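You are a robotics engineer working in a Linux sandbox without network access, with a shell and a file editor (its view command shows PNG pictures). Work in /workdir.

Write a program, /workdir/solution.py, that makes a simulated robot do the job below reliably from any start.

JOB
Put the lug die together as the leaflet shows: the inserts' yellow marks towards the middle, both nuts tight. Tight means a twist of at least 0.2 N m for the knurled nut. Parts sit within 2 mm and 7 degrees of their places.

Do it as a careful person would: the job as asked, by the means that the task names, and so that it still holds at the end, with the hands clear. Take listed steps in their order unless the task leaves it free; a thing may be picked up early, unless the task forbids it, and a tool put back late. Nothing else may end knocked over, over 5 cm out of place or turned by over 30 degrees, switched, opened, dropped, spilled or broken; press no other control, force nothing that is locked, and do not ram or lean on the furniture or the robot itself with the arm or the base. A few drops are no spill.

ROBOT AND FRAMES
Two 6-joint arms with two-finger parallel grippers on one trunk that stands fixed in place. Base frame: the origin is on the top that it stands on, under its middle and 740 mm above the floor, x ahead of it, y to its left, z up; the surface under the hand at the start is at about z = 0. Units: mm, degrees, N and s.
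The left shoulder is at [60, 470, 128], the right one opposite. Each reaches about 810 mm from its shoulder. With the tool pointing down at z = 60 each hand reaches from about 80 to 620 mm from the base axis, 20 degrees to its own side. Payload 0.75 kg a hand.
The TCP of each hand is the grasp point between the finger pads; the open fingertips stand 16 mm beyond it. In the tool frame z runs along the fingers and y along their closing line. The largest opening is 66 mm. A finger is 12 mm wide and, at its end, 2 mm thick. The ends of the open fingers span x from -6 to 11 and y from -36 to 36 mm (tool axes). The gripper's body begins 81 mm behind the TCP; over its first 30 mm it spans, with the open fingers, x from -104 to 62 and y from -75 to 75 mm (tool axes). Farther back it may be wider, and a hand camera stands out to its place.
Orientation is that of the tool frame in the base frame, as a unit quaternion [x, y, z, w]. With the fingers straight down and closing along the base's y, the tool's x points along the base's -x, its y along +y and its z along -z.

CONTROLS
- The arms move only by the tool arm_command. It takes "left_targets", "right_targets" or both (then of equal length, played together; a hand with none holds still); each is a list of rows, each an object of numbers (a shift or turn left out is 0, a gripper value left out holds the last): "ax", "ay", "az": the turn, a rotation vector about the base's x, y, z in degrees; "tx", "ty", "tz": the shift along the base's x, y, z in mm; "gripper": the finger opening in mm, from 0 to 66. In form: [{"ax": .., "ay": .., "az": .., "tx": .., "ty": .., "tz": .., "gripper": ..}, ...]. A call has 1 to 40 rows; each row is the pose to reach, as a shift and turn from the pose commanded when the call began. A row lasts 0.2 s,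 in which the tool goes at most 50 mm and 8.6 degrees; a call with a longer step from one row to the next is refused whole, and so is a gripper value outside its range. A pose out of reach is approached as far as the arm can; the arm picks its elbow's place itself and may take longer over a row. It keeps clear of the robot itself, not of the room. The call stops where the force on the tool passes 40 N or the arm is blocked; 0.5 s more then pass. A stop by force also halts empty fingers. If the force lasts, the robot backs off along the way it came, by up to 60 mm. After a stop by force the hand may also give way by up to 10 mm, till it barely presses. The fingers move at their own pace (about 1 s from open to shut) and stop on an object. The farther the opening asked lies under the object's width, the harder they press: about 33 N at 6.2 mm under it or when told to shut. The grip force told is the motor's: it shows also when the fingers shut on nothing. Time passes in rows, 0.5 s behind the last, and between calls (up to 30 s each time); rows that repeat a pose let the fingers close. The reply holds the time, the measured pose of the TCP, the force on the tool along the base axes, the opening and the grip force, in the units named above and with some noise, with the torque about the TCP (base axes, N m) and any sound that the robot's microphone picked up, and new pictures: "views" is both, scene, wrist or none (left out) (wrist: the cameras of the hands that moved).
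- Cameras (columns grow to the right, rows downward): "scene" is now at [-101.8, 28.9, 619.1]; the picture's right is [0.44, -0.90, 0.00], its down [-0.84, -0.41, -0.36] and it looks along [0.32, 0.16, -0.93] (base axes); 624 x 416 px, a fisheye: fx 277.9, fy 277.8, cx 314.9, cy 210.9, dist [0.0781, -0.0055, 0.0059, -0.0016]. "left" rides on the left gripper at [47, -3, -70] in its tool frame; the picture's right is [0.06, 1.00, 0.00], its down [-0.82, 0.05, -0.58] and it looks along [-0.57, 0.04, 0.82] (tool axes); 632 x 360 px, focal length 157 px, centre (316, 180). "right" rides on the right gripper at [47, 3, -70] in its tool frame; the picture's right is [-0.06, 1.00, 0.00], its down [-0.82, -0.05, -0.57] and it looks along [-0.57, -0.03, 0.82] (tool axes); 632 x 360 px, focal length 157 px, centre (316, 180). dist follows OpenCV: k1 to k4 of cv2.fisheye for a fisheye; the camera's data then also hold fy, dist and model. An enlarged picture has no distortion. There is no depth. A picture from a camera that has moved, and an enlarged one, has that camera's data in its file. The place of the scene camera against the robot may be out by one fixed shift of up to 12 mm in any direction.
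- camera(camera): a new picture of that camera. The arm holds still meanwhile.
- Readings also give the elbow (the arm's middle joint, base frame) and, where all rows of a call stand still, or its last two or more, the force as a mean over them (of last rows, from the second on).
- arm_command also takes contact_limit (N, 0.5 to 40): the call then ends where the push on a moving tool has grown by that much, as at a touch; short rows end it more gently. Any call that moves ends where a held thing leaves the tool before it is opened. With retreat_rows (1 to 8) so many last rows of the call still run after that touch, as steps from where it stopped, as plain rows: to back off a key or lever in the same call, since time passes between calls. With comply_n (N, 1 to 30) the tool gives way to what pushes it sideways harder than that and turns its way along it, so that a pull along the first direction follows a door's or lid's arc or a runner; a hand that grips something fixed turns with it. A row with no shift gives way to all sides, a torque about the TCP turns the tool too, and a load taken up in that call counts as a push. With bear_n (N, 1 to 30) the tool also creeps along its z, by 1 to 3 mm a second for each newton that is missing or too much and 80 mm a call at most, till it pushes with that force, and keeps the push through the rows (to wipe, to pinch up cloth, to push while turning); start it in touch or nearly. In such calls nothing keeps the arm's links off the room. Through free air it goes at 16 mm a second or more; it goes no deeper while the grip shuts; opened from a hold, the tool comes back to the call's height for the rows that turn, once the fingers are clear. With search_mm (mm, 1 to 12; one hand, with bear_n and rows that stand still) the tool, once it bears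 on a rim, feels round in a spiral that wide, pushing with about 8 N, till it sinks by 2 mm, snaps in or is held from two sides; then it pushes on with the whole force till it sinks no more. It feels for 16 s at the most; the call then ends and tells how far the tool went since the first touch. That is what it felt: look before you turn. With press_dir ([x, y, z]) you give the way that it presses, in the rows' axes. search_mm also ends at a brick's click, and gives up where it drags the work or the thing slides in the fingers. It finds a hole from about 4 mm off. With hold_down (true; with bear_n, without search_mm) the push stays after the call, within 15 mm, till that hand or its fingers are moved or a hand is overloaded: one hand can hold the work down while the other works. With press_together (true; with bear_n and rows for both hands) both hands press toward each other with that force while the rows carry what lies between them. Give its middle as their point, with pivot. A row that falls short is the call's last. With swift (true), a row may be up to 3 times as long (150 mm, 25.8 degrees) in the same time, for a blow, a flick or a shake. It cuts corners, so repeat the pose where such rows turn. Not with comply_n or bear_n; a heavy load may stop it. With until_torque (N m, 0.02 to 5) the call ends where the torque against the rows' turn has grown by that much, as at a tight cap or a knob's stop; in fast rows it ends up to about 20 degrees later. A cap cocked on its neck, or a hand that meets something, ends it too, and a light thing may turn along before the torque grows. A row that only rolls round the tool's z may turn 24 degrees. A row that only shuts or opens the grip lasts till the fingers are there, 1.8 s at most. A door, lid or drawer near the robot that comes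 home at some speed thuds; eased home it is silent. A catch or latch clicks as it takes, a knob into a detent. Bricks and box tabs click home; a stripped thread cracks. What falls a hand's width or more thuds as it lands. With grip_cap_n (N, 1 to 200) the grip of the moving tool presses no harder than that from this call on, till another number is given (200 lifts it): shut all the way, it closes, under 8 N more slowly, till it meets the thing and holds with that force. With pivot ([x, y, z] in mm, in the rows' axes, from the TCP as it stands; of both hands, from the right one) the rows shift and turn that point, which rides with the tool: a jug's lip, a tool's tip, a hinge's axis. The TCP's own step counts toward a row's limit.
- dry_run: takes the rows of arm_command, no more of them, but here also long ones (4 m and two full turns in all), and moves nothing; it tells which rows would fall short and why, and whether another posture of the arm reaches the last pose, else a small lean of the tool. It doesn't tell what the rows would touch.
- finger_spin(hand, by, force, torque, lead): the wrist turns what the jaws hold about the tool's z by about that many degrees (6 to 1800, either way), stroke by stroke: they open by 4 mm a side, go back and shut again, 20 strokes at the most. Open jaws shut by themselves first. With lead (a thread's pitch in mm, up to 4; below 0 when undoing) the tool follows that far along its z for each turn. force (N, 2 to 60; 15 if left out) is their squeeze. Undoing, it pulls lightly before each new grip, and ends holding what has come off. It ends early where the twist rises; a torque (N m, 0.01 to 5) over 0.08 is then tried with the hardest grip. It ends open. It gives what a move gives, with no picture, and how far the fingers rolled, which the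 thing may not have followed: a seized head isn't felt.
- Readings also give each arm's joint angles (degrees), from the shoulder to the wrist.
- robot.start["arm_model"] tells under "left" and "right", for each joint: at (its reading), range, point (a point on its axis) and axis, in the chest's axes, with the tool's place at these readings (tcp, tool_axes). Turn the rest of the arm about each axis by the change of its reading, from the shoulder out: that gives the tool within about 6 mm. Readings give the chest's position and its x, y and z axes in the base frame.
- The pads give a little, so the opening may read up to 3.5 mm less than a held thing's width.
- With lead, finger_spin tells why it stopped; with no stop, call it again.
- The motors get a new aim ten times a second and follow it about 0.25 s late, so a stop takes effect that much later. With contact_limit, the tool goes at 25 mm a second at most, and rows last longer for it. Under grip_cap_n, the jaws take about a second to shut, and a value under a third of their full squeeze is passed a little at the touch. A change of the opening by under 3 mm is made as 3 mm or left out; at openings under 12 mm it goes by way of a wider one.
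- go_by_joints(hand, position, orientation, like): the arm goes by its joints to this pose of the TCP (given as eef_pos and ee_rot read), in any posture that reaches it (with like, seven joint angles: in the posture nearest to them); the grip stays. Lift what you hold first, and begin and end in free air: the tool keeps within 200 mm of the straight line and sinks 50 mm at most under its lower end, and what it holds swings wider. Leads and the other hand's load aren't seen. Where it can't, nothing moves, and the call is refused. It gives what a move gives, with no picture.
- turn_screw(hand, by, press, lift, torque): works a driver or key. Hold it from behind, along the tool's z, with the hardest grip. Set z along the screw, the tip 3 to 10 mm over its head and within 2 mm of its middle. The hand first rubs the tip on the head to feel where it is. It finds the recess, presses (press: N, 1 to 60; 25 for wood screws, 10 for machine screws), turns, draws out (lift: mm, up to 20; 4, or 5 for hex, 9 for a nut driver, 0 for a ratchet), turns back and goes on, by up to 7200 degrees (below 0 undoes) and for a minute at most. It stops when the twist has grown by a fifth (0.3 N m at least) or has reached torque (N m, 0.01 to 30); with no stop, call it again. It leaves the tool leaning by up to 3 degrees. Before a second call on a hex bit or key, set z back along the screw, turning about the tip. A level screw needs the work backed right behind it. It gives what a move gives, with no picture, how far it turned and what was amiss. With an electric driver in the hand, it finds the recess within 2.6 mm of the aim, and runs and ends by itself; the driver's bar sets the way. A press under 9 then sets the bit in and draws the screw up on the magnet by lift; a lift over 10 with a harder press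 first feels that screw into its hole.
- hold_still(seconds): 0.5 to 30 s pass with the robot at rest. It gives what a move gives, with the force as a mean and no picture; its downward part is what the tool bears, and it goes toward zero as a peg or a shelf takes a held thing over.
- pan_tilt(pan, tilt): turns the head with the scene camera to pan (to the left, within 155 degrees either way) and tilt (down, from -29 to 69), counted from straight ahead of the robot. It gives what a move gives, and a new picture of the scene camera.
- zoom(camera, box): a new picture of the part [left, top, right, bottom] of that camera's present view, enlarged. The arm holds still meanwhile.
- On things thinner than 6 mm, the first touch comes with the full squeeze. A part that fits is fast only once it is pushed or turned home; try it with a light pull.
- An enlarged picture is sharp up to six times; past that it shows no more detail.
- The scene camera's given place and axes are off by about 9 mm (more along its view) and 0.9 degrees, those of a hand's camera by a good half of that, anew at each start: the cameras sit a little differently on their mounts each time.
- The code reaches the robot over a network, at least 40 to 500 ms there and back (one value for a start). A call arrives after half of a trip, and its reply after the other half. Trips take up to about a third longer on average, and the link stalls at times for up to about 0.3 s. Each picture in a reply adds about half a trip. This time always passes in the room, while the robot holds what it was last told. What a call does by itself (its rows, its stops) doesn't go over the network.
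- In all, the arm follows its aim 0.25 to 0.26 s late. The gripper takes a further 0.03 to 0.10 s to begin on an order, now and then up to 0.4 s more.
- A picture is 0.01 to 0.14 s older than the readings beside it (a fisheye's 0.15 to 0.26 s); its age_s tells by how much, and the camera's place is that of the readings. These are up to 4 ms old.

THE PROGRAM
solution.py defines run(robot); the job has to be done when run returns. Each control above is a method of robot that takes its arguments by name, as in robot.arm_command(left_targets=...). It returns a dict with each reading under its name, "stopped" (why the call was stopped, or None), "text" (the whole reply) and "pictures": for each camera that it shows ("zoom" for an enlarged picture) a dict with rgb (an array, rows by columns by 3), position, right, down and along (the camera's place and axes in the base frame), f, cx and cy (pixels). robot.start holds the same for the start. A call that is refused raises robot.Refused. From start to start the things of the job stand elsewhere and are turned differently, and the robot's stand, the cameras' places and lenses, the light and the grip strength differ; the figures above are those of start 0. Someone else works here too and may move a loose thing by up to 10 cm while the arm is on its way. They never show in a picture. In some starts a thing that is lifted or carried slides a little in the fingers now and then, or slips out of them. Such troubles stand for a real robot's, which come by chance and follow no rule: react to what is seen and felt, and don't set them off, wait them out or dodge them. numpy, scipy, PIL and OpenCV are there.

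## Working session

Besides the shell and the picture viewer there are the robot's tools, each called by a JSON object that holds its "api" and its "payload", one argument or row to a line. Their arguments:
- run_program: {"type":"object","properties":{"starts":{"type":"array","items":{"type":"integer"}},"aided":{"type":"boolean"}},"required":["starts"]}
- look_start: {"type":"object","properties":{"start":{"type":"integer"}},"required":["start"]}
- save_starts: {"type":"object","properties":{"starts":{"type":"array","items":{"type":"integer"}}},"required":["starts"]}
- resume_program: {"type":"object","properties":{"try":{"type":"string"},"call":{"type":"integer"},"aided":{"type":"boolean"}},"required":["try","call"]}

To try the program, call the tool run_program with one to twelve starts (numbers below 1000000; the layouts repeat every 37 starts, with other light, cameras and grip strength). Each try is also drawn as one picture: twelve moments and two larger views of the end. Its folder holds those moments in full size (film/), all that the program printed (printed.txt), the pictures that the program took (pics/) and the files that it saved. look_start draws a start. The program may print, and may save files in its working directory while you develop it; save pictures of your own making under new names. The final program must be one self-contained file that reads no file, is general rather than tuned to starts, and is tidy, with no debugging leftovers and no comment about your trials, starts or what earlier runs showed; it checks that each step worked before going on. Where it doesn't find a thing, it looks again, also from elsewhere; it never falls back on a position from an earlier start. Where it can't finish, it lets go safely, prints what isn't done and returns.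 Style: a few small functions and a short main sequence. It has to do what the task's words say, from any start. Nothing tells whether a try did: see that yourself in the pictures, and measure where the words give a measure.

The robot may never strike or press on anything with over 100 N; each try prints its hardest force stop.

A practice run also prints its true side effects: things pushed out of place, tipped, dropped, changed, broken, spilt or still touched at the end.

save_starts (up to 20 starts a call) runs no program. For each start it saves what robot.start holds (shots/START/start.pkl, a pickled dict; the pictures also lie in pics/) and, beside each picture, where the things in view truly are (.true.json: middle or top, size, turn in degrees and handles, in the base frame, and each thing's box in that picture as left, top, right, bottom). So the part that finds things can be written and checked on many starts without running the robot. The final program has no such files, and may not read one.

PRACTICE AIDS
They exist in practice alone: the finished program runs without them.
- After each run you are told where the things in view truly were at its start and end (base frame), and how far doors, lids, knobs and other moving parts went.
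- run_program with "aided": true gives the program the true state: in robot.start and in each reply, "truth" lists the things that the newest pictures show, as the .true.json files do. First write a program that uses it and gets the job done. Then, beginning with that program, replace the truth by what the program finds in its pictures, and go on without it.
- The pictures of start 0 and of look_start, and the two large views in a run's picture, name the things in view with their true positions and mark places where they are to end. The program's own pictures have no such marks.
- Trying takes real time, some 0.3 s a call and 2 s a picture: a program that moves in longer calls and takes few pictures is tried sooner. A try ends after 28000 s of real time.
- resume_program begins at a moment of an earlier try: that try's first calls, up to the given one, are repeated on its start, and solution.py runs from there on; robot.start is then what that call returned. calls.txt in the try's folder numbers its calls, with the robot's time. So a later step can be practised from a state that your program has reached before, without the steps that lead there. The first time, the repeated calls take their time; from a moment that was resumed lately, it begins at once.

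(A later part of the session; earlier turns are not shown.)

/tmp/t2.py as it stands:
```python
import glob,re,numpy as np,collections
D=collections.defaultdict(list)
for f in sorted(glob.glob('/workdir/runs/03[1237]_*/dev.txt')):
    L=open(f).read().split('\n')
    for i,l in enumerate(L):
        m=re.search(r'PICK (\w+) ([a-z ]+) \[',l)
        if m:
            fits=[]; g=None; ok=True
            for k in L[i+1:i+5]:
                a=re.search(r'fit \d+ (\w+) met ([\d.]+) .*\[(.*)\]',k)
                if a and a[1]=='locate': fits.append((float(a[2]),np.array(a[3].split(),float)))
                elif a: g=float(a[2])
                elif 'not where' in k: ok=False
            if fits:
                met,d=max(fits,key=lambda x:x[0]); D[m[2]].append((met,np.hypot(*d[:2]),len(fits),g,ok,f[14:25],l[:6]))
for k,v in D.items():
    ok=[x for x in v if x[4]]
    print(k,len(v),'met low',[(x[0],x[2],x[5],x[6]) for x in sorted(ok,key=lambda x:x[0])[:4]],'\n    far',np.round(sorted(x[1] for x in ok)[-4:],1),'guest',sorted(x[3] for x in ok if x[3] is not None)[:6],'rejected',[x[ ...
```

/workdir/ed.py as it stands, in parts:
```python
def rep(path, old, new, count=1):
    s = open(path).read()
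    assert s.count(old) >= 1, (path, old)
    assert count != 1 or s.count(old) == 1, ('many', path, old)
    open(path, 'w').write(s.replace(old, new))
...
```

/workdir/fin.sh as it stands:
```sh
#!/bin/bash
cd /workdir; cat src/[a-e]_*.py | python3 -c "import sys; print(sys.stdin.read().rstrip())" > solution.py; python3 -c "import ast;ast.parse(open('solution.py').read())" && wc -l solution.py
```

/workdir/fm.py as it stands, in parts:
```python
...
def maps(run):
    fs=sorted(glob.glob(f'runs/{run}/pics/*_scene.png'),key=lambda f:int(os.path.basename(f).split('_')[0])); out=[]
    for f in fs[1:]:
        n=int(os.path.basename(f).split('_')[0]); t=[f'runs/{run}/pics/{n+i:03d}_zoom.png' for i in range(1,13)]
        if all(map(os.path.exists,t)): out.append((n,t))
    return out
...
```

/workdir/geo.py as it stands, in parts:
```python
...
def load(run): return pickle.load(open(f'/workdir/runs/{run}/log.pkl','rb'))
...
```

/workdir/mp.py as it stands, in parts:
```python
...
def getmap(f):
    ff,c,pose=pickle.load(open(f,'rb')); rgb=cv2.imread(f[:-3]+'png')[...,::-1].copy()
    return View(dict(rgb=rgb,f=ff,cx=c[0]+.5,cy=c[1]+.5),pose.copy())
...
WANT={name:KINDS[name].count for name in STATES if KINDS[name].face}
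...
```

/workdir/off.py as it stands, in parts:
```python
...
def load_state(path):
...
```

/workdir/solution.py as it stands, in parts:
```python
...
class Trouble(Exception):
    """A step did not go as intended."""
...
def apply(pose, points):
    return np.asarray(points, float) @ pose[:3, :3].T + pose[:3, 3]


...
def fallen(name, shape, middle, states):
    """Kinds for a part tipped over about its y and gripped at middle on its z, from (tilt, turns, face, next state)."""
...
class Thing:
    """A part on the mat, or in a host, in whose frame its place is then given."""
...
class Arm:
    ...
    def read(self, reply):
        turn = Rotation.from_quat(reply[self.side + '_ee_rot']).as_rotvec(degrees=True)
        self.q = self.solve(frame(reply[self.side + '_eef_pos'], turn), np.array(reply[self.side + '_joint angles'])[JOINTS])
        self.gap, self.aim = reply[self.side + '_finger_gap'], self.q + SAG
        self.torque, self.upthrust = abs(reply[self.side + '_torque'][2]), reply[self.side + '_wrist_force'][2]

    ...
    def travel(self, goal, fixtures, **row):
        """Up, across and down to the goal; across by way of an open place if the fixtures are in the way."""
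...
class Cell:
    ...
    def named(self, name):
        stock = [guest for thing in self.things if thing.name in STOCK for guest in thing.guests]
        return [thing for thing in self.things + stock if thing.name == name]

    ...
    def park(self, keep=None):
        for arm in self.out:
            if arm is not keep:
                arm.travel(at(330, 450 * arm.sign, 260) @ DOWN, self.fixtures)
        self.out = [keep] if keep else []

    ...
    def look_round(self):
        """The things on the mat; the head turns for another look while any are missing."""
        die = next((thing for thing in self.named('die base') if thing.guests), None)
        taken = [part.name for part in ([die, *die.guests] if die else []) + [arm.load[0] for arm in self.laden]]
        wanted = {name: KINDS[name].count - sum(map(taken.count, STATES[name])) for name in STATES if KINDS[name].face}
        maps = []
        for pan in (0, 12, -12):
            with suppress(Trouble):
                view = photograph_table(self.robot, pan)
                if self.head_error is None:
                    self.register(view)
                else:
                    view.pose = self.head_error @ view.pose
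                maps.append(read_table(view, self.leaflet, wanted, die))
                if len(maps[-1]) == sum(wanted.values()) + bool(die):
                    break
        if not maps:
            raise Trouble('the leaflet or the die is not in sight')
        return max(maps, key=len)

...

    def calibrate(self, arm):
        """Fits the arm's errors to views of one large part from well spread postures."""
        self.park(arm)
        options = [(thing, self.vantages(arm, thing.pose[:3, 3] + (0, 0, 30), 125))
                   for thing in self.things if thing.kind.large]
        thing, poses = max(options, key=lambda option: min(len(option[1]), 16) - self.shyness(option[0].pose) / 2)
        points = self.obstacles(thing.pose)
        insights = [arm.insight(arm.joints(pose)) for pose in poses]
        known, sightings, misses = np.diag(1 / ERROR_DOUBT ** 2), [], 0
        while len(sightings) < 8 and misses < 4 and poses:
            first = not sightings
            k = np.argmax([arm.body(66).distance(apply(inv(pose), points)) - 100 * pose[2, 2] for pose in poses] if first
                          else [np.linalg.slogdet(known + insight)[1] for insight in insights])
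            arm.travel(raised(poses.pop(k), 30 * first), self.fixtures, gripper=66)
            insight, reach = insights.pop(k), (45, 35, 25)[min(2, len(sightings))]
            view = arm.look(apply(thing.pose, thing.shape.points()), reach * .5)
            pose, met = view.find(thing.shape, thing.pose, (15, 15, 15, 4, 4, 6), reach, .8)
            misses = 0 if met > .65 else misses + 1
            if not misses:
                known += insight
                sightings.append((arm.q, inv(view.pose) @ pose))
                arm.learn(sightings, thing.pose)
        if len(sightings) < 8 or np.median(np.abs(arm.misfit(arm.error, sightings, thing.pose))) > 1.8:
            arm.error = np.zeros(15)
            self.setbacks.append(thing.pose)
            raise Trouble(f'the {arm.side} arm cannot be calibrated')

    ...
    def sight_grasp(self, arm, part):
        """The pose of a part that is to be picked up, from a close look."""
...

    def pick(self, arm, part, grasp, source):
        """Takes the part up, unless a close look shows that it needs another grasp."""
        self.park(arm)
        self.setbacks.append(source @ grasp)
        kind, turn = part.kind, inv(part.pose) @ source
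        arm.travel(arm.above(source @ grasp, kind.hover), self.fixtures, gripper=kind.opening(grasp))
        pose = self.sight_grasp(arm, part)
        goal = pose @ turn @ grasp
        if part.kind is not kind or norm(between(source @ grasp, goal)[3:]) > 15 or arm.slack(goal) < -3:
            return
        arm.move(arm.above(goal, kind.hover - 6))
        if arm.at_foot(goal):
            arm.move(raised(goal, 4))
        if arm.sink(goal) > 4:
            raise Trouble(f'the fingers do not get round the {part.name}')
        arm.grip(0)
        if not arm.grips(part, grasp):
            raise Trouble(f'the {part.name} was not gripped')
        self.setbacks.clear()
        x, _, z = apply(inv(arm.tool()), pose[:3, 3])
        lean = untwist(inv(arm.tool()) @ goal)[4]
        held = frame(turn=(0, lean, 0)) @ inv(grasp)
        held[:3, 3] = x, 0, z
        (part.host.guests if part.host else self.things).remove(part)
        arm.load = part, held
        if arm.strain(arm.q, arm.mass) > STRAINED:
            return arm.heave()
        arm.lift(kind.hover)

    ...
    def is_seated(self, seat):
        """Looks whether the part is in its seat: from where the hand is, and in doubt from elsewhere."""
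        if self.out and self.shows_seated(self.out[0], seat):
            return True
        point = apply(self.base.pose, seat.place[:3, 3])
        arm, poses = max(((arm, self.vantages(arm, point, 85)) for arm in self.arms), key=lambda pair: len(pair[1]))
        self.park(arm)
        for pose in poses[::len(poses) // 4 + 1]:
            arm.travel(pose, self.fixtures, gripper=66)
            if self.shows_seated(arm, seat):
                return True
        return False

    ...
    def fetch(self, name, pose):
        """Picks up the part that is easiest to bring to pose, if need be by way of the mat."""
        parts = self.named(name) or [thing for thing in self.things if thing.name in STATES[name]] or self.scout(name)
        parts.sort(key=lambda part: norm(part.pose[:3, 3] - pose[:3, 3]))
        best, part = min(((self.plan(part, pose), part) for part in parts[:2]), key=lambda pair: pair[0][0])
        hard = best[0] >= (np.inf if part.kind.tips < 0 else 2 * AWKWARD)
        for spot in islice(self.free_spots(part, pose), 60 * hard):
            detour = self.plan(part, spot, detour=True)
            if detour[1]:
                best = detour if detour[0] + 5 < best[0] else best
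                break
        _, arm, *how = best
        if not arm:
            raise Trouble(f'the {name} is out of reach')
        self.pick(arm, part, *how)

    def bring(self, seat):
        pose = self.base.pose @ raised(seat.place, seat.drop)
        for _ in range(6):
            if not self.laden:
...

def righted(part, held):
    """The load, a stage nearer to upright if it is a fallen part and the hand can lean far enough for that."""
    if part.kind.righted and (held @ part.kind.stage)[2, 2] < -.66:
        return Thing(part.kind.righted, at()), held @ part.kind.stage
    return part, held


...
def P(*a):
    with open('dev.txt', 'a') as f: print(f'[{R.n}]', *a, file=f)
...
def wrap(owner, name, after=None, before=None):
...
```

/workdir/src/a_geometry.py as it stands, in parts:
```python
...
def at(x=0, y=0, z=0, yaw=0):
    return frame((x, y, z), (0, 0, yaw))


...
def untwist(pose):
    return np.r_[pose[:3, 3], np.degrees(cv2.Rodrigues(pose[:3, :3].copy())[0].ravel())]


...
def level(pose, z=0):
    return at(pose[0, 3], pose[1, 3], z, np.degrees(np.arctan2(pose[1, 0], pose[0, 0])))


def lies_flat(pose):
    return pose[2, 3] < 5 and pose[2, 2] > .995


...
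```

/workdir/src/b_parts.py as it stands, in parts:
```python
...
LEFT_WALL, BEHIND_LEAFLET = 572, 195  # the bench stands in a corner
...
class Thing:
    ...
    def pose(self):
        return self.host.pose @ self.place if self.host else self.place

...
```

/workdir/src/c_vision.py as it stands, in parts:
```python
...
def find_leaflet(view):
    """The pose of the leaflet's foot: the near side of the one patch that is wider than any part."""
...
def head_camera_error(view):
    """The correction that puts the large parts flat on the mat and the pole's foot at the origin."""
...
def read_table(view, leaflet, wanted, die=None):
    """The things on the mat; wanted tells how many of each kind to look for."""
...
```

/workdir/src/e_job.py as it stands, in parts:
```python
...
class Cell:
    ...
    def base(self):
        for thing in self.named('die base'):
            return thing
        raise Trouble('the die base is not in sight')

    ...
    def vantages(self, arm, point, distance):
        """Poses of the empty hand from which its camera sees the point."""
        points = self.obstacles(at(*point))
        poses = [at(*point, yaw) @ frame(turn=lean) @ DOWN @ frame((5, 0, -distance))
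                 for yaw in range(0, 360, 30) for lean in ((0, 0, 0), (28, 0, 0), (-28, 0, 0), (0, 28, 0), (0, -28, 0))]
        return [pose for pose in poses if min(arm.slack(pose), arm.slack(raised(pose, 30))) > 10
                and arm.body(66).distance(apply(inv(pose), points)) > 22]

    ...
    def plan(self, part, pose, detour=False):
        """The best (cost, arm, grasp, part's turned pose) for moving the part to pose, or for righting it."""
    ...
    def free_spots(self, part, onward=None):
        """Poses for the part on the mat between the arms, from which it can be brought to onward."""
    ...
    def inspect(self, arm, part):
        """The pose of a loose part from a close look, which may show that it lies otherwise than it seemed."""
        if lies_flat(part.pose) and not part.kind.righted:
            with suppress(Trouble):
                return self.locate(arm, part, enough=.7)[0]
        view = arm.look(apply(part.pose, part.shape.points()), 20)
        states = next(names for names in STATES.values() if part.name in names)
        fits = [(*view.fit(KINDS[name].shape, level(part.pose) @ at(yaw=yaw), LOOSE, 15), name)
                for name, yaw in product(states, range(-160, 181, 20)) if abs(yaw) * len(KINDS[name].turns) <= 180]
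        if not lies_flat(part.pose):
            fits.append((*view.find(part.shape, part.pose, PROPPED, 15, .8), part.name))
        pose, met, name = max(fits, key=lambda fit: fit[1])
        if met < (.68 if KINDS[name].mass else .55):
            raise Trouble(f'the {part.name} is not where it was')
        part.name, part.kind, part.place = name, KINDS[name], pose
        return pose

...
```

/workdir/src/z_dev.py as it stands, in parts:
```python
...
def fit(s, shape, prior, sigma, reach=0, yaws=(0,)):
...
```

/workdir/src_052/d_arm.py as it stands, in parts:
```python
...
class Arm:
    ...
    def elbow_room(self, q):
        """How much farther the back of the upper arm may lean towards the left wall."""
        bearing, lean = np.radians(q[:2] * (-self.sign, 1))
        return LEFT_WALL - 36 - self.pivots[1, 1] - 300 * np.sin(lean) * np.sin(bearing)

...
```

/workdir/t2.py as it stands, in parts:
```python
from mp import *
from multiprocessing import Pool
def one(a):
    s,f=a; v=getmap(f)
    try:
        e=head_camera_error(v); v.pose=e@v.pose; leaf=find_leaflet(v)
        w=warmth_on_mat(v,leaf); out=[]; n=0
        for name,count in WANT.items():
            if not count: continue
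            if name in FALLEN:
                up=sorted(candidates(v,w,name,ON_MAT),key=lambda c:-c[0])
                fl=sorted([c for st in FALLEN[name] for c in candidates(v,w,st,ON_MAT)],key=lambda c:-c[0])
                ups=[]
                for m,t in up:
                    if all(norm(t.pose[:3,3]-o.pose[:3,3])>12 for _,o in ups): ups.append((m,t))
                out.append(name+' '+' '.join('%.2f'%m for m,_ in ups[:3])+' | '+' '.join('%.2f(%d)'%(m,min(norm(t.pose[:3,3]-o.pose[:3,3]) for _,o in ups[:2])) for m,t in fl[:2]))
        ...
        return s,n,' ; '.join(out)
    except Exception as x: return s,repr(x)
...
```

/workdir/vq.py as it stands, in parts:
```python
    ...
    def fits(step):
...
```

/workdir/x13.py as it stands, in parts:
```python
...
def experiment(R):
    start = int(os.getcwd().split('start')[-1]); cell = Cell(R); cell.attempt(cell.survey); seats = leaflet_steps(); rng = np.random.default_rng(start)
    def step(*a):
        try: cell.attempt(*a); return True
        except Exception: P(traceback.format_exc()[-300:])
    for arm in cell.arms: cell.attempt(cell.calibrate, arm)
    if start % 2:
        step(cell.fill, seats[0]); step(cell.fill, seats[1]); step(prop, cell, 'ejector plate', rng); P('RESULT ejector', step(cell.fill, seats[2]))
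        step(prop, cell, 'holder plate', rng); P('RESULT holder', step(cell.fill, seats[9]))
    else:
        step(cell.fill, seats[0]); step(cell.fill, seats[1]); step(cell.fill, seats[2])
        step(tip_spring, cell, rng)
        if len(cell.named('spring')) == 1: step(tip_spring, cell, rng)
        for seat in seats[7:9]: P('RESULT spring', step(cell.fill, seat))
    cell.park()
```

View /workdir/t.png

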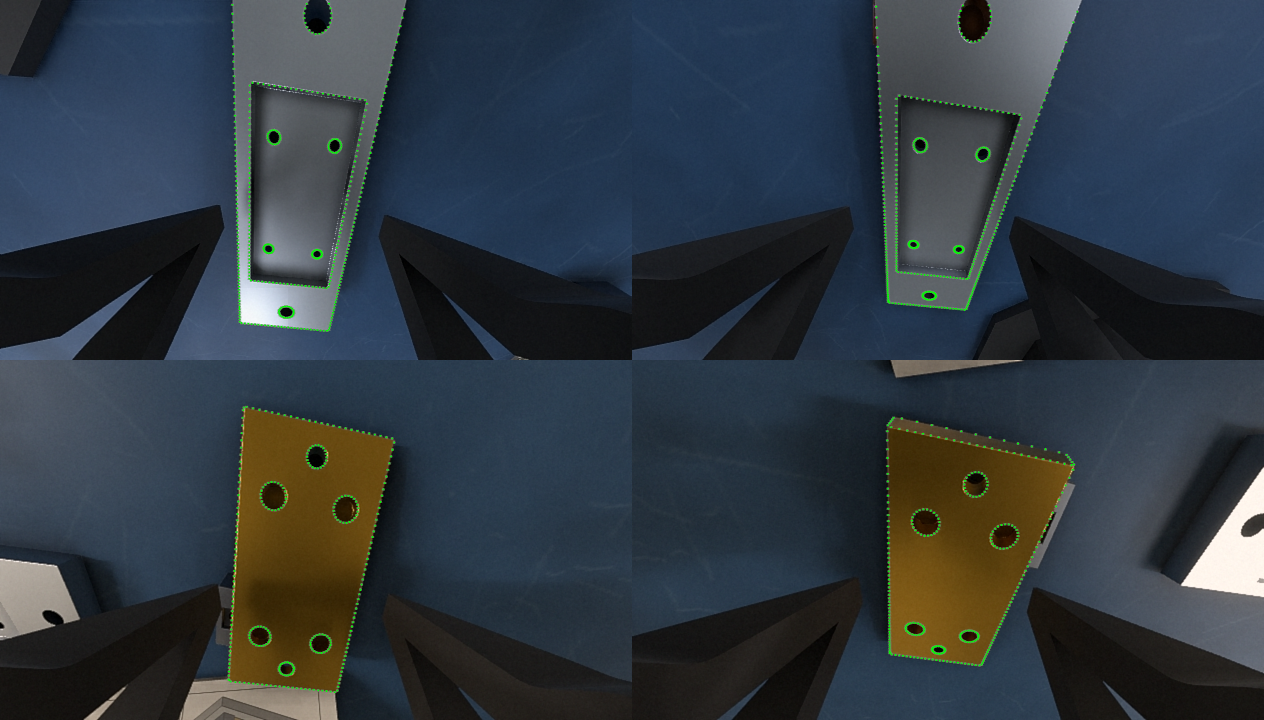

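```bash
cd /workdir && cat ed.py && cat > e8.py <<'E'
from ed import *
rep(E,"""        if not lies_flat(part.pose):
            fits.append((*view.find""","""        if part.kind.mass and max(fit[1] for fit in fits) < .8:
            fits.append((*view.find""")
rep(D,"""        return LEFT_WALL - 36 - self.pivots[1, 1] - 300 * np.sin(lean) * np.sin(bearing)""",
"""        return LEFT_WALL - max(36, 50 * np.cos(bearing)) - self.pivots[1, 1] - 300 * np.sin(lean) * np.sin(bearing)""")
E
python3 e8.py; grep -n "max(36\|< .8:" src/*.py
```

```text
def rep(path, old, new, count=1):
    s = open(path).read()
    assert s.count(old) >= 1, (path, old)
    assert count != 1 or s.count(old) == 1, ('many', path, old)
    open(path, 'w').write(s.replace(old, new))
def sub(path, start, end, new):
    s = open(path).read(); a = s.index(start); b = s.index(end, a + 1) if end else len(s)
    open(path, 'w').write(s[:a] + new + s[b:])
A, B, C, D, E, Z = ['/workdir/src/' + n + '.py' for n in ('a_geometry', 'b_parts', 'c_vision', 'd_arm', 'e_job', 'z_dev')]
src/d_arm.py:71:        return LEFT_WALL - max(36, 50 * np.cos(bearing)) - self.pivots[1, 1] - 300 * np.sin(lean) * np.sin(bearing)
src/e_job.py:260:        if part.kind.mass and max(fit[1] for fit in fits) < .8:
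```

```bash
cd /workdir && sleep 500; cat t2.out | cut -c1-160 | tail -n +13
```

```text
9 15 rail 1.90 1.89 |  ; nut 1.96 1.93 | 1.49(8) 1.49(7) ; spring 1.65 1.59 | 1.45(3) 1.36(6)
37 15 rail 1.95 1.88 |  ; nut 1.95 1.92 | 1.42(10) 1.34(3) ; spring 1.78 1.76 | 1.62(3)
38 15 rail 1.86 1.85 |  ; nut 1.93 1.92 | 1.45(7) 1.45(7) ; spring 1.67 1.66 | 1.53(3)
39 15 rail 1.93 1.93 |  ; nut 1.96 1.95 | 1.42(10) 1.37(3) ; spring 1.63 1.47 | 1.51(3) 1.43(2)
40 15 rail 1.85 1.83 |  ; nut 1.95 1.94 | 1.41(8) 1.36(3) ; spring 1.76 1.70 | 1.44(2)
42 15 rail 1.88 1.83 |  ; nut 1.96 1.95 | 1.37(3) 1.32(3) ; spring 1.72 1.69 | 1.56(2) 1.48(3)
43 15 rail 1.92 1.87 |  ; nut 1.98 1.93 | 1.45(8) 1.42(8) ; spring 1.75 1.68 | 1.31(0) 1.31(4)
44 15 rail 1.90 1.88 |  ; nut 1.95 1.91 | 1.46(7) 1.45(7) ; spring 1.76 1.67 | 1.38(0)
45 15 rail 1.89 1.79 |  ; nut 1.92 1.91 | 1.45(7) 1.44(7) ; spring 1.81 1.73 | 
46 15 rail 1.87 1.83 |  ; nut 1.95 1.95 | 1.50(7) 1.50(7) ; spring 1.63 1.53 | 1.45(3) 1.33(0)
47 15 rail 1.91 1.85 |  ; nut 1.96 1.91 | 1.40(5) 1.33(3) ; spring 1.70 1.68 | 1.52(3) 1.46(3)
49 15 rail 1.89 1.87 |  ; nut 1.97 1.96 | 1.42(8) 1.40(3) ; spring 1.74 1.62 | 1.45(1) 1.37(0)
56 15 rail 1.91 1.82 |  ; nut 1.89 1.87 | 1.40(6) 1.38(5) ; spring 1.78 1.74 | 
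41 15 rail 1.91 1.87 |  ; nut 1.92 1.73 | 1.33(2) 1.32(4) ; spring 1.72 1.69 | 1.52(6) 1.52(3)
48 15 rail 1.93 1.92 |  ; nut 1.96 1.93 | 1.42(9) 1.41(6) ; spring 1.67 1.48 | 1.56(3)
50 15 rail 1.86 1.81 |  ; nut 1.94 1.93 | 1.39(10) 1.33(3) ; spring 1.79 1.72 | 
51 15 rail 1.93 1.87 |  ; nut 1.95 1.94 | 1.45(7) 1.42(7) ; spring 1.77 1.70 | 1.54(3) 1.42(3)
52 15 rail 1.85 1.81 |  ; nut 1.90 1.75 | 1.38(9) ; spring 1.74 1.71 | 1.41(2)
53 15 rail 1.87 1.86 |  ; nut 1.83 1.75 | 1.42(8) ; spring 1.66 1.64 | 1.43(2) 1.41(1)
54 15 rail 1.87 1.82 |  ; nut 1.94 1.90 | 1.40(9) 1.38(9) ; spring 1.75 1.75 | 1.55(2)
55 15 rail 1.94 1.85 |  ; nut 1.98 1.95 | 1.44(10) 1.38(3) ; spring 1.80 1.79 | 
75 15 rail 1.87 1.80 |  ; nut 1.95 1.94 | 1.40(6) 1.36(7) ; spring 1.74 1.71 | 
81 15 rail 1.89 1.89 |  ; nut 1.94 1.89 | 1.40(8) 1.39(6) ; spring 1.77 1.67 | 1.42(0)
82 15 rail 1.87 1.82 |  ; nut 1.95 1.93 | 1.47(7) 1.47(7) ; spring 1.81 1.73 | 
84 15 rail 1.88 1.85 |  ; nut 1.96 1.88 | 1.40(5) 1.35(12) ; spring 1.68 1.66 | 1.58(3) 1.53(3)
74 15 rail 1.92 1.85 | 1.30(5) ; nut 1.93 1.92 | 1.34(2) 1.34(2) ; spring 1.79 1.72 | 
76 15 rail 1.92 1.85 |  ; nut 1.97 1.93 | 1.43(10) 1.36(3) ; spring 1.76 1.67 | 1.36(3)
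79 15 rail 1.89 1.87 |  ; nut 1.96 1.95 | 1.43(8) 1.34(8) ; spring 1.70 1.69 | 1.60(3) 1.59(2)
87 15 rail 1.87 1.86 |  ; nut 1.98 1.96 | 1.42(10) 1.42(10) ; spring 1.81 1.64 | 1.33(0)
91 15 rail 1.87 1.85 |  ; nut 1.94 1.92 | 1.42(9) 1.39(9) ; spring 1.77 1.73 | 1.61(2)
93 15 rail 1.89 1.84 |  ; nut 1.91 1.88 | 1.40(6) 1.39(5) ; spring 1.80 1.73 | 1.40(0)
114 15 rail 1.87 1.83 |  ; nut 1.95 1.94 | 1.42(9) 1.33(3) ; spring 1.77 1.73 | 1.50(2)
117 14 rail 1.91 1.87 |  ; nut 1.97 1.93 | 1.45(8) 1.43(10) ; spring 1.78 1.67 | 1.46(4)
120 15 rail 1.90 1.89 |  ; nut 1.93 1.92 | 1.50(8) 1.47(7) ; spring 1.65 1.60 | 1.45(3) 1.34(0)
20 15 rail 1.94 1.90 |  ; nut 1.97 1.94 | 1.46(7) 1.44(7) ; spring 1.75 1.69 | 1.52(3) 1.50(2)
21 15 rail 1.88 1.86 |  ; nut 1.89 1.89 | 1.47(7) 1.46(7) ; spring 1.74 1.68 | 1.51(2)
22 15 rail 1.91 1.84 |  ; nut 1.93 1.92 | 1.43(9) 1.42(8) ; spring 1.72 1.57 | 1.53(2) 1.44(3)
23 15 rail 1.88 1.80 |  ; nut 1.95 1.83 | 1.38(3) 1.37(12) ; spring 1.74 1.62 | 1.57(2) 1.56(3)
24 15 rail 1.93 1.92 |  ; nut 1.95 1.79 | 1.46(7) 1.45(7) ; spring 1.79 1.61 | 1.55(3)
57 15 rail 1.90 1.87 |  ; nut 1.95 1.92 | 1.44(7) 1.43(7) ; spring 1.76 1.68 | 1.57(3) 1.55(2)
94 15 rail 1.91 1.90 |  ; nut 1.97 1.96 | 1.47(7) 1.47(7) ; spring 1.68 1.66 | 1.52(2) 1.44(2)
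101 15 rail 1.91 1.87 |  ; nut 1.94 1.93 | 1.48(7) 1.48(7) ; spring 1.68 1.61 | 1.39(2) 1.35(0)
200 15 rail 1.87 1.80 |  ; nut 1.94 1.75 | 1.32(7) ; spring 1.73 1.71 | 1.40(0)
201 15 rail 1.85 1.85 |  ; nut 1.82 1.73 | 1.41(8) 1.30(1) ; spring 1.69 1.68 | 1.54(2) 1.45(1)
202 15 rail 1.86 1.83 |  ; nut 1.92 1.91 | 1.43(9) 1.38(9) ; spring 1.76 1.71 | 1.57(2)
203 15 rail 1.89 1.85 |  ; nut 1.96 1.95 | 1.38(3) 1.38(3) ; spring 1.72 1.69 | 
27 15 rail 1.87 1.85 |  ; nut 1.92 1.88 | 1.45(7) 1.45(7) ; spring 1.72 | 1.42(323) ; WRONG spring on its side
64 15 rail 1.93 1.88 |  ; nut 1.90 1.89 | 1.46(7) 1.46(7) ; spring 1.79 1.60 | 1.41(2) 1.36(0)
131 15 rail 1.94 1.90 |  ; nut 1.95 1.94 | 1.41(7) 1.40(7) ; spring 1.66 1.61 | 1.52(2) 1.47(2)
```

```bash
cd /workdir && tail -12 t2.out | cut -c1-160; grep -hE "SCOUT|SURVEY|PICK" runs/048_start{27,64,101}/dev.txt | cut -c1-330; ls runs/048_start27/*.pkl runs/049_start*/state00.pkl | head -20; cat x11.py | head -40
```

```text
57 15 rail 1.90 1.87 |  ; nut 1.95 1.92 | 1.44(7) 1.43(7) ; spring 1.76 1.68 | 1.57(3) 1.55(2)
94 15 rail 1.91 1.90 |  ; nut 1.97 1.96 | 1.47(7) 1.47(7) ; spring 1.68 1.66 | 1.52(2) 1.44(2)
101 15 rail 1.91 1.87 |  ; nut 1.94 1.93 | 1.48(7) 1.48(7) ; spring 1.68 1.61 | 1.39(2) 1.35(0)
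200 15 rail 1.87 1.80 |  ; nut 1.94 1.75 | 1.32(7) ; spring 1.73 1.71 | 1.40(0)
201 15 rail 1.85 1.85 |  ; nut 1.82 1.73 | 1.41(8) 1.30(1) ; spring 1.69 1.68 | 1.54(2) 1.45(1)
202 15 rail 1.86 1.83 |  ; nut 1.92 1.91 | 1.43(9) 1.38(9) ; spring 1.76 1.71 | 1.57(2)
203 15 rail 1.89 1.85 |  ; nut 1.96 1.95 | 1.38(3) 1.38(3) ; spring 1.72 1.69 | 
27 15 rail 1.87 1.85 |  ; nut 1.92 1.88 | 1.45(7) 1.45(7) ; spring 1.72 | 1.42(323) ; WRONG spring on its side
64 15 rail 1.93 1.88 |  ; nut 1.90 1.89 | 1.46(7) 1.46(7) ; spring 1.79 1.60 | 1.41(2) 1.36(0)
131 15 rail 1.94 1.90 |  ; nut 1.95 1.94 | 1.41(7) 1.40(7) ; spring 1.66 1.61 | 1.52(2) 1.47(2)
132 15 rail 1.89 1.89 |  ; nut 1.94 1.92 | 1.41(5) 1.40(8) ; spring 1.77 1.67 | 1.58(2)
135 15 rail 1.92 1.90 |  ; nut 1.97 1.78 | 1.46(7) 1.45(6) ; spring 1.83 1.73 | 1.59(3)
[32] SURVEY 15 [('die', 74, -157, 109), ('pin', 245, -261, -107), ('hol', 363, 376, 177), ('eje', 322, 196, 134), ('was', 364, -181, 86), ('ins', 256, -50, -84), ('ins', 442, 146, -137), ('rai', 345, 50, 13), ('rai', 122, 135, 31), ('run', 195, 205, 79), ('nut', 385, -96, 0), ('nut', 284, 98, 0), ('spr', 125, -371, 0), ('spr', 2
[69] PICK right spring [ 124.57 -370.56   75.  ] lean -30 q [ 66.  -6. 145.  -7.  70.  -6.] st 237
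[19] SURVEY 15 [('die', 75, -161, 109), ('pin', 248, -264, -107), ('hol', 363, 375, 177), ('eje', 323, 194, 134), ('was', 367, -184, 87), ('ins', 443, 145, -137), ('ins', 258, -53, -84), ('rai', 122, 132, 32), ('rai', 346, 48, 13), ('run', 195, 203, 79), ('nut', 285, 96, 0), ('nut', 387, -99, 0), ('spr', 211, -63, 0), ('spr', 12
[56] PICK right spring [ 127.18 -374.69   60.  ] lean -30 q [ 58.  -5. 145.  -3.  70.  -1.] st 240
[19] SURVEY 15 [('die', 72, -162, 109), ('pin', 243, -266, -108), ('hol', 365, 370, 177), ('eje', 323, 189, 134), ('was', 362, -188, 86), ('ins', 255, -56, -85), ('ins', 441, 139, -137), ('rai', 122, 130, 31), ('rai', 344, 43, 13), ('run', 196, 200, 79), ('nut', 383, -103, 0), ('nut', 283, 92, 0), ('spr', 208, -66, 0), ('spr', 1
[56] PICK right spring [ 122.02 -375.35   60.  ] lean -30 q [ 59.  -5. 145.  -3.  70.  -1.] st 240
runs/048_start27/log.pkl
runs/048_start27/map0019.pkl
runs/048_start27/map0032.pkl
runs/049_start117/state00.pkl
runs/049_start131/state00.pkl
runs/049_start132/state00.pkl
runs/049_start135/state00.pkl
runs/049_start152/state00.pkl
runs/049_start155/state00.pkl
runs/049_start156/state00.pkl
runs/049_start158/state00.pkl
runs/049_start159/state00.pkl
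runs/049_start160/state00.pkl
runs/049_start34/state00.pkl

wrap(Arm, 'move', lambda o, n, arm, goal, *a, **k: norm(arm.miss(goal)) > 4 and P('  move miss', arm.miss(goal), R.last[arm.side + '_wrist_force'], R.last['text'][:0]))
def experiment(R):
    import dataclasses
    start = int(os.getcwd().split('start')[-1]); cell = Cell(R); cell.attempt(cell.survey); seats = leaflet_steps()
    try:
        if start % 37 == 27:
            cell.attempt(cell.calibrate, cell.arms[1])
            spring = min(cell.named('spring'), key=lambda t: t.pose[1, 3])
            _, arm, *how = cell.plan(spring, cell.base.pose @ at(40.5, 0, 43))
            cell.pick(arm, spring, *how); arm.travel(raised(at(250, -250) @ inv(arm.load[1]), 60), cell.fixtures); cell.check_hold(arm); cell.put_down(arm)
        else:
            for arm in cell.arms: cell.attempt(cell.calibrate, arm)
            best = []
            for rail in cell.named('rail'):
                rail.kind = dataclasses.replace(rail.kind, leans=(45, -45), tips=10.3)
                best.append((cell.plan(rail, rail.pose), rail))
            (_, arm, *how), rail = min(best, key=lambda b: b[0][0])
            cell.pick(arm, rail, *how)
            arm.load = Thing('fallen rail', at()), min((arm.load[1] @ inv(side) for side in ON_ITS_SIDE), key=lambda pose: pose[2, 2])
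            rng = np.random.default_rng(start); part = arm.load[0]; clear = cell.clearance_test(part)
            cell.free_spots = lambda *a: (s for s in (at(rng.uniform(150, 430), rng.uniform(-280, 280), 0, rng.uniform(0, 180)) for _ in range(3000)) if clear(s))
            cell.put_down(arm); del cell.free_spots
            P('LAID DOWN', untwist(part.pose)); cell.survey()
            cell.attempt(cell.fill, seats[0])
    except Exception: P(traceback.format_exc()[-700:])
    cell.park()
```

```bash
cd /workdir && cat > a19.py <<'E'
from mp import *
cv2.setNumThreads(1)
cell,seats,k,n=load_state('runs/049_start131/state00.pkl')
v=getmap('runs/048_start27/map0019.pkl'); e=head_camera_error(v); v.pose=e@v.pose; leaf=find_leaflet(v)
cell.things=read_table(v,leaf,WANT)
part=[t for t in cell.things if t.kind.righted][0]; print(part.name,untwist(part.pose))
goal=cell.base.pose@at(40.5,0,43)
for yaw in range(0,180,30):
    part.place=level(part.place)@at(yaw=30)
    t=time.time(); b=cell.plan(part,goal); s=next(cell.free_spots(part,goal),None); d=cell.plan(part,s,detour=True) if s is not None else (None,)
    print(yaw,b[0],s is not None and untwist(s)[[0,1,5]],d[0],time.time()-t)
for arm in cell.arms: print([len(cell.vantages(arm,part.pose[:3,3],d)) for d in (85,125)])
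E
python3 a19.py; tail -12 t2.out | cut -c1-160
```

```text
spring on its side [ 125.32 -376.51   -0.      0.     -0.    121.38]
0 inf [85.  0.  0.] inf 0.3168795108795166
30 inf [85.  0.  0.] inf 0.3809089660644531
60 inf [85.  0.  0.] 70.806481324022 0.37891602516174316
90 inf [85.  0.  0.] 54.28478577753631 0.39269256591796875
120 inf [85.  0.  0.] inf 0.3392817974090576
150 inf [85.  0.  0.] inf 0.3101162910461426
[0, 0]
[5, 11]
101 15 rail 1.91 1.87 |  ; nut 1.94 1.93 | 1.48(7) 1.48(7) ; spring 1.68 1.61 | 1.39(2) 1.35(0)
200 15 rail 1.87 1.80 |  ; nut 1.94 1.75 | 1.32(7) ; spring 1.73 1.71 | 1.40(0)
201 15 rail 1.85 1.85 |  ; nut 1.82 1.73 | 1.41(8) 1.30(1) ; spring 1.69 1.68 | 1.54(2) 1.45(1)
202 15 rail 1.86 1.83 |  ; nut 1.92 1.91 | 1.43(9) 1.38(9) ; spring 1.76 1.71 | 1.57(2)
203 15 rail 1.89 1.85 |  ; nut 1.96 1.95 | 1.38(3) 1.38(3) ; spring 1.72 1.69 | 
27 15 rail 1.87 1.85 |  ; nut 1.92 1.88 | 1.45(7) 1.45(7) ; spring 1.72 | 1.42(323) ; WRONG spring on its side
64 15 rail 1.93 1.88 |  ; nut 1.90 1.89 | 1.46(7) 1.46(7) ; spring 1.79 1.60 | 1.41(2) 1.36(0)
131 15 rail 1.94 1.90 |  ; nut 1.95 1.94 | 1.41(7) 1.40(7) ; spring 1.66 1.61 | 1.52(2) 1.47(2)
132 15 rail 1.89 1.89 |  ; nut 1.94 1.92 | 1.41(5) 1.40(8) ; spring 1.77 1.67 | 1.58(2)
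135 15 rail 1.92 1.90 |  ; nut 1.97 1.78 | 1.46(7) 1.45(6) ; spring 1.83 1.73 | 1.59(3)
138 15 rail 1.88 1.87 |  ; nut 1.95 1.92 | 1.47(7) 1.47(7) ; spring 1.77 1.49 | 1.45(2)
152 15 rail 1.91 1.87 |  ; nut 1.96 1.77 | 1.34(4) 1.33(4) ; spring 1.63 1.63 | 1.50(6) 1.49(3)
```

```bash
cd /workdir && cat > e9.py <<'E'
from ed import *
rep(E,'''        """The things on the mat; the head turns for another look while any are missing."""''',
'''        """The things on the mat; the head turns for another look while any are missing or seem to have fallen."""''')
rep(E,'''                if len(maps[-1]) == sum(wanted.values()) + bool(die):''','''                if tally(maps[-1]) == sum(wanted.values()) + bool(die):''')
rep(E,'''        return max(maps, key=len)''','''        return max(maps, key=tally)''')
rep(E,'''def righted(part, held):''','''def tally(things):
    return sum(.5 if thing.kind.righted else 1 for thing in things)


def righted(part, held):''')
rep(E,'''    def calibrate(self, arm):''','''    def watcher(self, point, distance):
        """The arm that has most vantages for the point, and those; the other arm is parked."""
        arm, poses = max(((arm, self.vantages(arm, point, distance)) for arm in self.arms), key=lambda pair: len(pair[1]))
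        self.park(arm)
        return arm, poses

    def calibrate(self, arm):''')
rep(E,'''        point = apply(self.base.pose, seat.place[:3, 3])
        arm, poses = max(((arm, self.vantages(arm, point, 85)) for arm in self.arms), key=lambda pair: len(pair[1]))
        self.park(arm)
''','''        arm, poses = self.watcher(apply(self.base.pose, seat.place[:3, 3]), 85)
''')
rep(E,'''        if not arm:
            raise Trouble(f'the {name} is out of reach')
        self.pick(arm, part, *how)
''','''        if arm:
            self.pick(arm, part, *how)
        else:
            self.look_again(part)
''')
rep(E,'''    def pick(self, arm, part, grasp, source):''','''    def look_again(self, part):
        """Takes a close look at a part that seems to lie so that it cannot be gripped."""
        arm, poses = self.watcher(part.pose[:3, 3], 125)
        if not poses:
            raise Trouble(f'the {part.name} is out of reach')
        self.setbacks.append(min(poses, key=self.shyness))
        arm.travel(self.setbacks[-1], self.fixtures, gripper=66)
        self.sight_grasp(arm, part)

    def pick(self, arm, part, grasp, source):''')
E
python3 e9.py; ./fin.sh; awk 'length>125' solution.py; tail -7 t2.out | cut -c1-160; cat mk.sh
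```

```text
1637 solution.py
131 15 rail 1.94 1.90 |  ; nut 1.95 1.94 | 1.41(7) 1.40(7) ; spring 1.66 1.61 | 1.52(2) 1.47(2)
132 15 rail 1.89 1.89 |  ; nut 1.94 1.92 | 1.41(5) 1.40(8) ; spring 1.77 1.67 | 1.58(2)
135 15 rail 1.92 1.90 |  ; nut 1.97 1.78 | 1.46(7) 1.45(6) ; spring 1.83 1.73 | 1.59(3)
138 15 rail 1.88 1.87 |  ; nut 1.95 1.92 | 1.47(7) 1.47(7) ; spring 1.77 1.49 | 1.45(2)
152 15 rail 1.91 1.87 |  ; nut 1.96 1.77 | 1.34(4) 1.33(4) ; spring 1.63 1.63 | 1.50(6) 1.49(3)
155 15 rail 1.87 1.87 |  ; nut 1.94 1.91 | 1.45(7) 1.45(7) ; spring 1.73 1.72 | 1.45(0)
156 15 rail 1.86 1.80 |  ; nut 1.93 1.93 | 1.45(7) 1.44(7) ; spring 1.85 1.64 | 
#!/bin/bash
# usage: mk.sh LAST [RESUME_STATE]
cd /workdir; cat src/[a-e]_*.py src/z_dev.py > solution.py
echo "LAST = ${1:-99}" >> solution.py; echo "RESUME = '${2:+/workdir/runs/$2}'" >> solution.py
python3 -c "import ast;ast.parse(open('solution.py').read())" && wc -l solution.py
```

```bash
cd /workdir && python3 - <<'E'
s=open('x13.py').read()
s=s.replace("    if start % 2:\n","""    if start % 37 == 27:
        part = min(cell.named('spring') + cell.named('spring on its side'), key=lambda t: t.pose[1, 3]); P('seen as', part.name)
        cell.things = [t for t in cell.things if 'spring' not in t.name] + [Thing('spring on its side', at(*part.pose[:2, 3] + (0, -3), 0, 150))]
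        for _ in range(4):
            if not cell.laden: step(cell.fetch, 'spring', cell.base.pose @ at(40.5, 0, 43))
        P('RESULT', [arm.load[0].name for arm in cell.laden]); step(cell.leave)
    elif start % 2:
""")
s=s.replace("def experiment(R):","wrap(Cell, 'look_again', None, lambda c, part: P('LOOK AGAIN', part.name))\nTRIES = 3\ndef experiment(R):")
open('x14.py','w').write(s)
E
./mk.sh 0; cat x14.py >> solution.py; sleep 60; tail -3 t2.out | cut -c1-150; pgrep -f t2.py
```

```text
1779 solution.py
159 15 rail 1.93 1.92 |  ; nut 1.94 1.92 | 1.42(8) 1.42(6) ; spring 1.72 1.46 | 1.59(3)
160 15 rail 1.89 1.88 |  ; nut 1.97 1.94 | 1.42(8) 1.37(4) ; spring 1.74 1.58 | 1.50(1) 1.40(0)
34 15 rail 1.90 1.90 |  ; nut 1.93 1.91 | 1.35(2) 1.33(3) ; spring 1.70 1.54 | 1.64(5) 1.52(3)
```

{"api": "run_program", "payload": {
  "starts": [27,5,7],
  "aided": true
}}

```text
start 27: the program ran to its end; ended at 266 s after 140 calls; force stops 0; side effects: none; picture: runs/054_start27/film.png
truly, at the start (base frame, mm): die base middle [73.0, -160.0, 43.0], turned -71.0 degrees; spacer rail middle [122.0, 131.0, 17.0], turned 31.0 degrees; spacer rail middle [345.0, 46.0, 17.0], turned -167.0 degrees; ejector plate middle [322.0, 192.0, 5.0], turned -46.0 degrees; ejector pin middle [279.0, -223.0, 32.0], turned -107.0 degrees; ejector pin middle [269.0, -254.0, 32.0], turned -107.0 degrees; return spring middle [209.0, -64.0, 12.0], turned -121.0 degrees; return spring middle [124.0, -374.0, 12.0], turned 83.0 degrees; holder plate middle [364.0, 372.0, 7.0], turned 177.0 degrees; runner block middle [195.0, 201.0, 8.0], turned 79.0 degrees; cavity insert middle [256.0, -54.0, 8.0], turned -84.0 degrees; cavity insert middle [442.0, 142.0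, 8.0], turned -137.0 degrees; sprue cone middle [329.0, -93.0, 15.0], turned 63.0 degrees; washer middle [365.0, -160.0, 15.0], turned -94.0 degrees; washer middle [362.0, -210.0, 15.0], turned -94.0 degrees; knurled nut middle [283.0, 94.0, 11.0], turned -148.0 degrees
truly, at the end (base frame, mm): die base middle [73.0, -160.0, 43.0], turned -71.0 degrees; spacer rail middle [122.0, 131.0, 17.0], turned 31.0 degrees; spacer rail middle [345.0, 46.0, 17.0], turned -167.0 degrees; ejector plate middle [322.0, 192.0, 5.0], turned -46.0 degrees; ejector pin middle [279.0, -223.0, 32.0], turned -107.0 degrees; ejector pin middle [269.0, -254.0, 32.0], turned -107.0 degrees; ejector pin middle [259.0, -286.0, 32.0], turned -107.0 degrees; ejector pin middle [249.0, -317.0, 32.0], turned -107.0 degrees; return spring middle [84.0, 0.0, 12.0], turned 23.0 degrees; holder plate middle [364.0, 372.0, 7.0], turned 177.0 degrees; runner block middle [195.0, 201.0, 8.0], turned 79.0 degrees; cavity insert middle [256.0, -54.0, 8.0], turned -84.0 degrees; cavity insert middle [442.0, 142.0, 8.0], turned -137.0 degrees; core pin middle [240.0, -211.0, 17.0], turned -107.0 degrees; core pin middle [231.0, -243.0, 17.0], turned -107.0 degrees; sprue cone middle [329.0, -93.0, 15.0], turned 63.0 degrees

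start 5: the program ran to its end; ended at 1001 s after 638 calls; force stops 0; side effects: none; picture: runs/054_start5/film.png
truly, at the start (base frame, mm): die base middle [188.0, -11.0, 43.0], turned 87.0 degrees; spacer rail middle [315.0, 131.0, 17.0], turned -2.0 degrees; spacer rail middle [265.0, 315.0, 17.0], turned -98.0 degrees; ejector plate middle [352.0, 245.0, 5.0], turned 10.0 degrees; return spring middle [330.0, 59.0, 12.0], turned -166.0 degrees; return spring middle [391.0, -218.0, 12.0], turned -44.0 degrees; holder plate middle [404.0, 13.0, 7.0], turned -104.0 degrees; runner block middle [177.0, 196.0, 8.0], turned 10.0 degrees; cavity insert middle [410.0, 404.0, 8.0], turned -63.0 degrees; cavity insert middle [432.0, 170.0, 8.0], turned -19.0 degrees; sprue cone middle [304.0, -139.0, 15.0], turned 117.0 degrees; washer middle [260.0, -240.0, 15.0], turned -113.0 degrees; washer middle [240.0, -286.0, 15.0], turned -113.0 degrees; knurled nut middle [355.0, -107.0, 11.0], turned -89.0 degrees; knurled nut middle [317.0, -378.0, 11.0], turned 86.0 degrees; washer rest middle [250.0, -263.0, 8.0], turned -113.0 degrees
truly, at the end (base frame, mm): die base middle [188.0, -11.0, 43.0], turned 87.0 degrees; spacer rail middle [191.0, 52.0, 35.0], turned -93.0 degrees; spacer rail middle [185.0, -73.0, 35.0], turned -95.0 degrees; ejector plate middle [188.0, -11.0, 23.0], turned 87.0 degrees; ejector pin middle [108.0, -180.0, 32.0], turned -60.0 degrees; ejector pin middle [124.0, -209.0, 32.0], turned -60.0 degrees; ejector pin middle [140.0, -237.0, 32.0], turned -60.0 degrees; ejector pin middle [157.0, -266.0, 32.0], turned -60.0 degrees; return spring middle [330.0, 59.0, 12.0], turned -166.0 degrees; return spring middle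 [391.0, -218.0, 12.0], turned -44.0 degrees; holder plate middle [248.0, -27.0, 18.0], turned -96.0 degrees; runner block middle [177.0, 196.0, 8.0], turned 10.0 degrees; cavity insert middle [410.0, 404.0, 8.0], turned -63.0 degrees; cavity insert middle [432.0, 170.0, 8.0], turned -19.0 degrees; core pin middle [73.0, -200.0, 17.0], turned -60.0 degrees; core pin middle [89.0, -228.0, 17.0], turned -60.0 degrees
Trying again: no holder plate is in sight
Trying again: no holder plate is in sight

start 7: the program ran to its end; ended at 812 s after 454 calls; force stops 0; side effects: none; picture: runs/054_start7/film.png
truly, at the start (base frame, mm): die base middle [206.0, -53.0, 43.0], turned 2.0 degrees; spacer rail middle [248.0, 224.0, 17.0], turned -82.0 degrees; spacer rail middle [239.0, 46.0, 17.0], turned -54.0 degrees; ejector plate middle [327.0, 279.0, 5.0], turned -82.0 degrees; ejector pin middle [258.0, -189.0, 32.0], turned -83.0 degrees; ejector pin middle [262.0, -222.0, 32.0], turned -83.0 degrees; ejector pin middle [266.0, -255.0, 32.0], turned -83.0 degrees; ejector pin middle [270.0, -287.0, 32.0], turned -83.0 degrees; return spring middle [239.0, 117.0, 12.0], turned 87.0 degrees; holder plate middle [392.0, -42.0, 7.0], turned 90.0 degrees; runner block middle [232.0, 272.0, 8.0], turned -90.0 degrees; cavity insert middle [421.0, 288.0, 8.0], turned -80.0 degrees; cavity insert middle [516.0, 315.0, 8.0], turned -174.0 degrees; washer middle [379.0, -174.0, 15.0], turned -120.0 degrees; washer middle [354.0, -218.0, 15.0], turned -120.0 degrees; knurled nut middle [108.0, -271.0, 11.0], turned -127.0 degrees
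truly, at the end (base frame, mm): die base middle [206.0, -53.0, 43.0], turned 2.0 degrees; spacer rail middle [143.0, -56.0, 35.0], turned 2.0 degrees; spacer rail middle [270.0, -52.0, 35.0], turned 2.0 degrees; ejector plate middle [207.0, -54.0, 23.0], turned -178.0 degrees; ejector pin middle [258.0, -189.0, 32.0], turned -83.0 degrees; ejector pin middle [262.0, -222.0, 32.0], turned -83.0 degrees; ejector pin middle [266.0, -255.0, 32.0], turned -83.0 degrees; ejector pin middle [270.0, -287.0, 32.0], turned -83.0 degrees; return spring middle [239.0, 117.0, 12.0], turned 87.0 degrees; return spring middle [125.0, 117.0, 12.0], turned 49.0 degrees; holder plate middle [188.0, 18.0, 7.0], turned 2.0 degrees; runner block middle [231.0, 273.0, 8.0], turned -90.0 degrees; cavity insert middle [421.0, 288.0, 8.0], turned -80.0 degrees; cavity insert middle [516.0, 315.0, 8.0], turned -174.0 degrees; core pin middle [222.0, -227.0, 17.0], turned -83.0 degrees; washer middle [379.0, -174.0, 15.0], turned -120.0 degrees
Trying again: the fingers do not get round the holder plate
Trying again: the fingers do not get round the holder plate
```

```bash
cd /workdir; for s in 27 5 7; do echo "=== $s"; grep -nE "DROP|  now|INSPECT|RESULT|TROUBLE|  put|blocked|LOOK AGAIN|seen as|SCOUT" runs/054_start$s/dev.txt | cut -c1-190 | head -30; done
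```

```text
=== 27
4:[98] seen as spring
5:[98] LOOK AGAIN spring on its side
7:[102]   INSPECT spring [ 123.1 -373.3    0.1   -0.     0.   150. ] [([209.0, -64.0, 12.0], -121.0, 0), ([124.0, -374.0, 12.0], 83.0, 0)]
10:[106]   INSPECT spring [ 123.4 -373.3    1.6    0.2    0.1  150. ] [([209.0, -64.0, 12.0], -121.0, 0), ([124.0, -374.0, 12.0], 83.0, 0)]
13:[119] RESULT ['spring']
17:[137]   put spring [85.5   0.34 -0.18]
=== 5
6:[102]   INSPECT rail [313.9 131.    0.2  -0.    0.1 177.9] [([315.0, 131.0, 17.0], -2.0, 0), ([265.0, 315.0, 17.0], -98.0, 0)]
19:[160]   INSPECT rail [264.3 315.4   0.4   0.1  -0.   81.9] [([191.0, 52.0, 35.0], -93.0, 0), ([265.0, 315.0, 17.0], -98.0, 0)]
32:[220]   INSPECT ejector plate [350.9 244.7   0.9   0.    0.1  10.3] [([352.0, 245.0, 5.0], 10.0, 0)]
35:[233] DROP ejector plate on insert
38:[277]   now [('ejector plate', [412.0, 195.0, 0.0, -0.0, -0.0, 171.0])] [([410.0, 190.0, 18.0], -15.0, 15)]
42:[283]   INSPECT ejector plate [411.  189.9  14.2 -20.7   3.5 163.5] [([410.0, 190.0, 18.0], -15.0, 15)]
44:[288]   INSPECT ejector plate [411.2 190.1  14.5 -22.1   3.8 163.3] [([410.0, 190.0, 18.0], -15.0, 15)]
55:[331] RESULT ejector True
58:[335]   INSPECT holder plate [404.1  13.5   0.3   0.    0.   76.6] [([404.0, 13.0, 7.0], -104.0, 0)]
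63:[350] DROP holder plate on die base
66:[394]   now [] [([248.0, -27.0, 18.0], -96.0, 22)]
67:[445] TROUBLE fill Trouble no holder plate is in sight 
71:[540] TROUBLE fill Trouble no holder plate is in sight 
75:[635] TROUBLE fill Trouble no holder plate is in sight 
83:[635] RESULT holder None
=== 7
6:[106]   INSPECT rail [240.4  42.9   0.2   0.2  -0.  125.3] [([248.0, 224.0, 17.0], -82.0, 0), ([239.0, 46.0, 17.0], -54.0, 0)]
21:[170]   INSPECT rail [252.5 221.4   0.2   0.    0.1  96.8] [([248.0, 224.0, 17.0], -82.0, 0), ([270.0, -52.0, 35.0], 2.0, 0)]
34:[223]   INSPECT ejector plate [332.9 274.4   0.    0.   -0.1  97.5] [([327.0, 279.0, 5.0], -82.0, 0), ([258.0, -189.0, 32.0], -83.0, 0), ([262.0, -222.0, 32.0], -83.0, 0), ([266.0, -255.0
37:[236] DROP ejector plate on runner block
40:[280]   now [] [([257.0, 268.0, 20.0], 5.0, 17)]
41:[292] SCOUT ejector plate [260.8  265.74]
43:[296]   INSPECT ejector plate [261.8 265.4  14.8   1.   16.5   3.8] [([257.0, 268.0, 20.0], 5.0, 17), ([258.0, -189.0, 32.0], -83.0, 0), ([262.0, -222.0, 32.0], -83.0, 0), ([266.0, -255.0
54:[346] RESULT ejector True
57:[354]   INSPECT holder plate [391.8 -47.8   0.1  -0.    0.   89.6] [([392.0, -42.0, 7.0], 90.0, 0)]
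62:[368] DROP holder plate on die base
65:[386]   now [('holder plate', [189.0, 16.0, -0.0, -0.0, 0.0, 2.0])] [([188.0, 18.0, 7.0], 2.0, 0)]
68:[390]   INSPECT holder plate [188.9  15.7  -0.    0.   -0.    1.5] [([188.0, 18.0, 7.0], 2.0, 0)]
70:[395] TROUBLE fill Trouble the fingers do not get round the holder plate 
76:[418]   INSPECT holder plate [188.8  15.7   0.1  -0.   -0.    1.5] [([188.0, 18.0, 7.0], 2.0, 0)]
78:[423] TROUBLE fill Trouble the fingers do not get round the holder plate 
84:[446]   INSPECT holder plate [189.   15.9   0.8  -0.   -0.    1.5] [([188.0, 18.0, 7.0], 2.0, 0)]
86:[451] TROUBLE fill Trouble the fingers do not get round the holder plate 
96:[451] RESULT holder None
```

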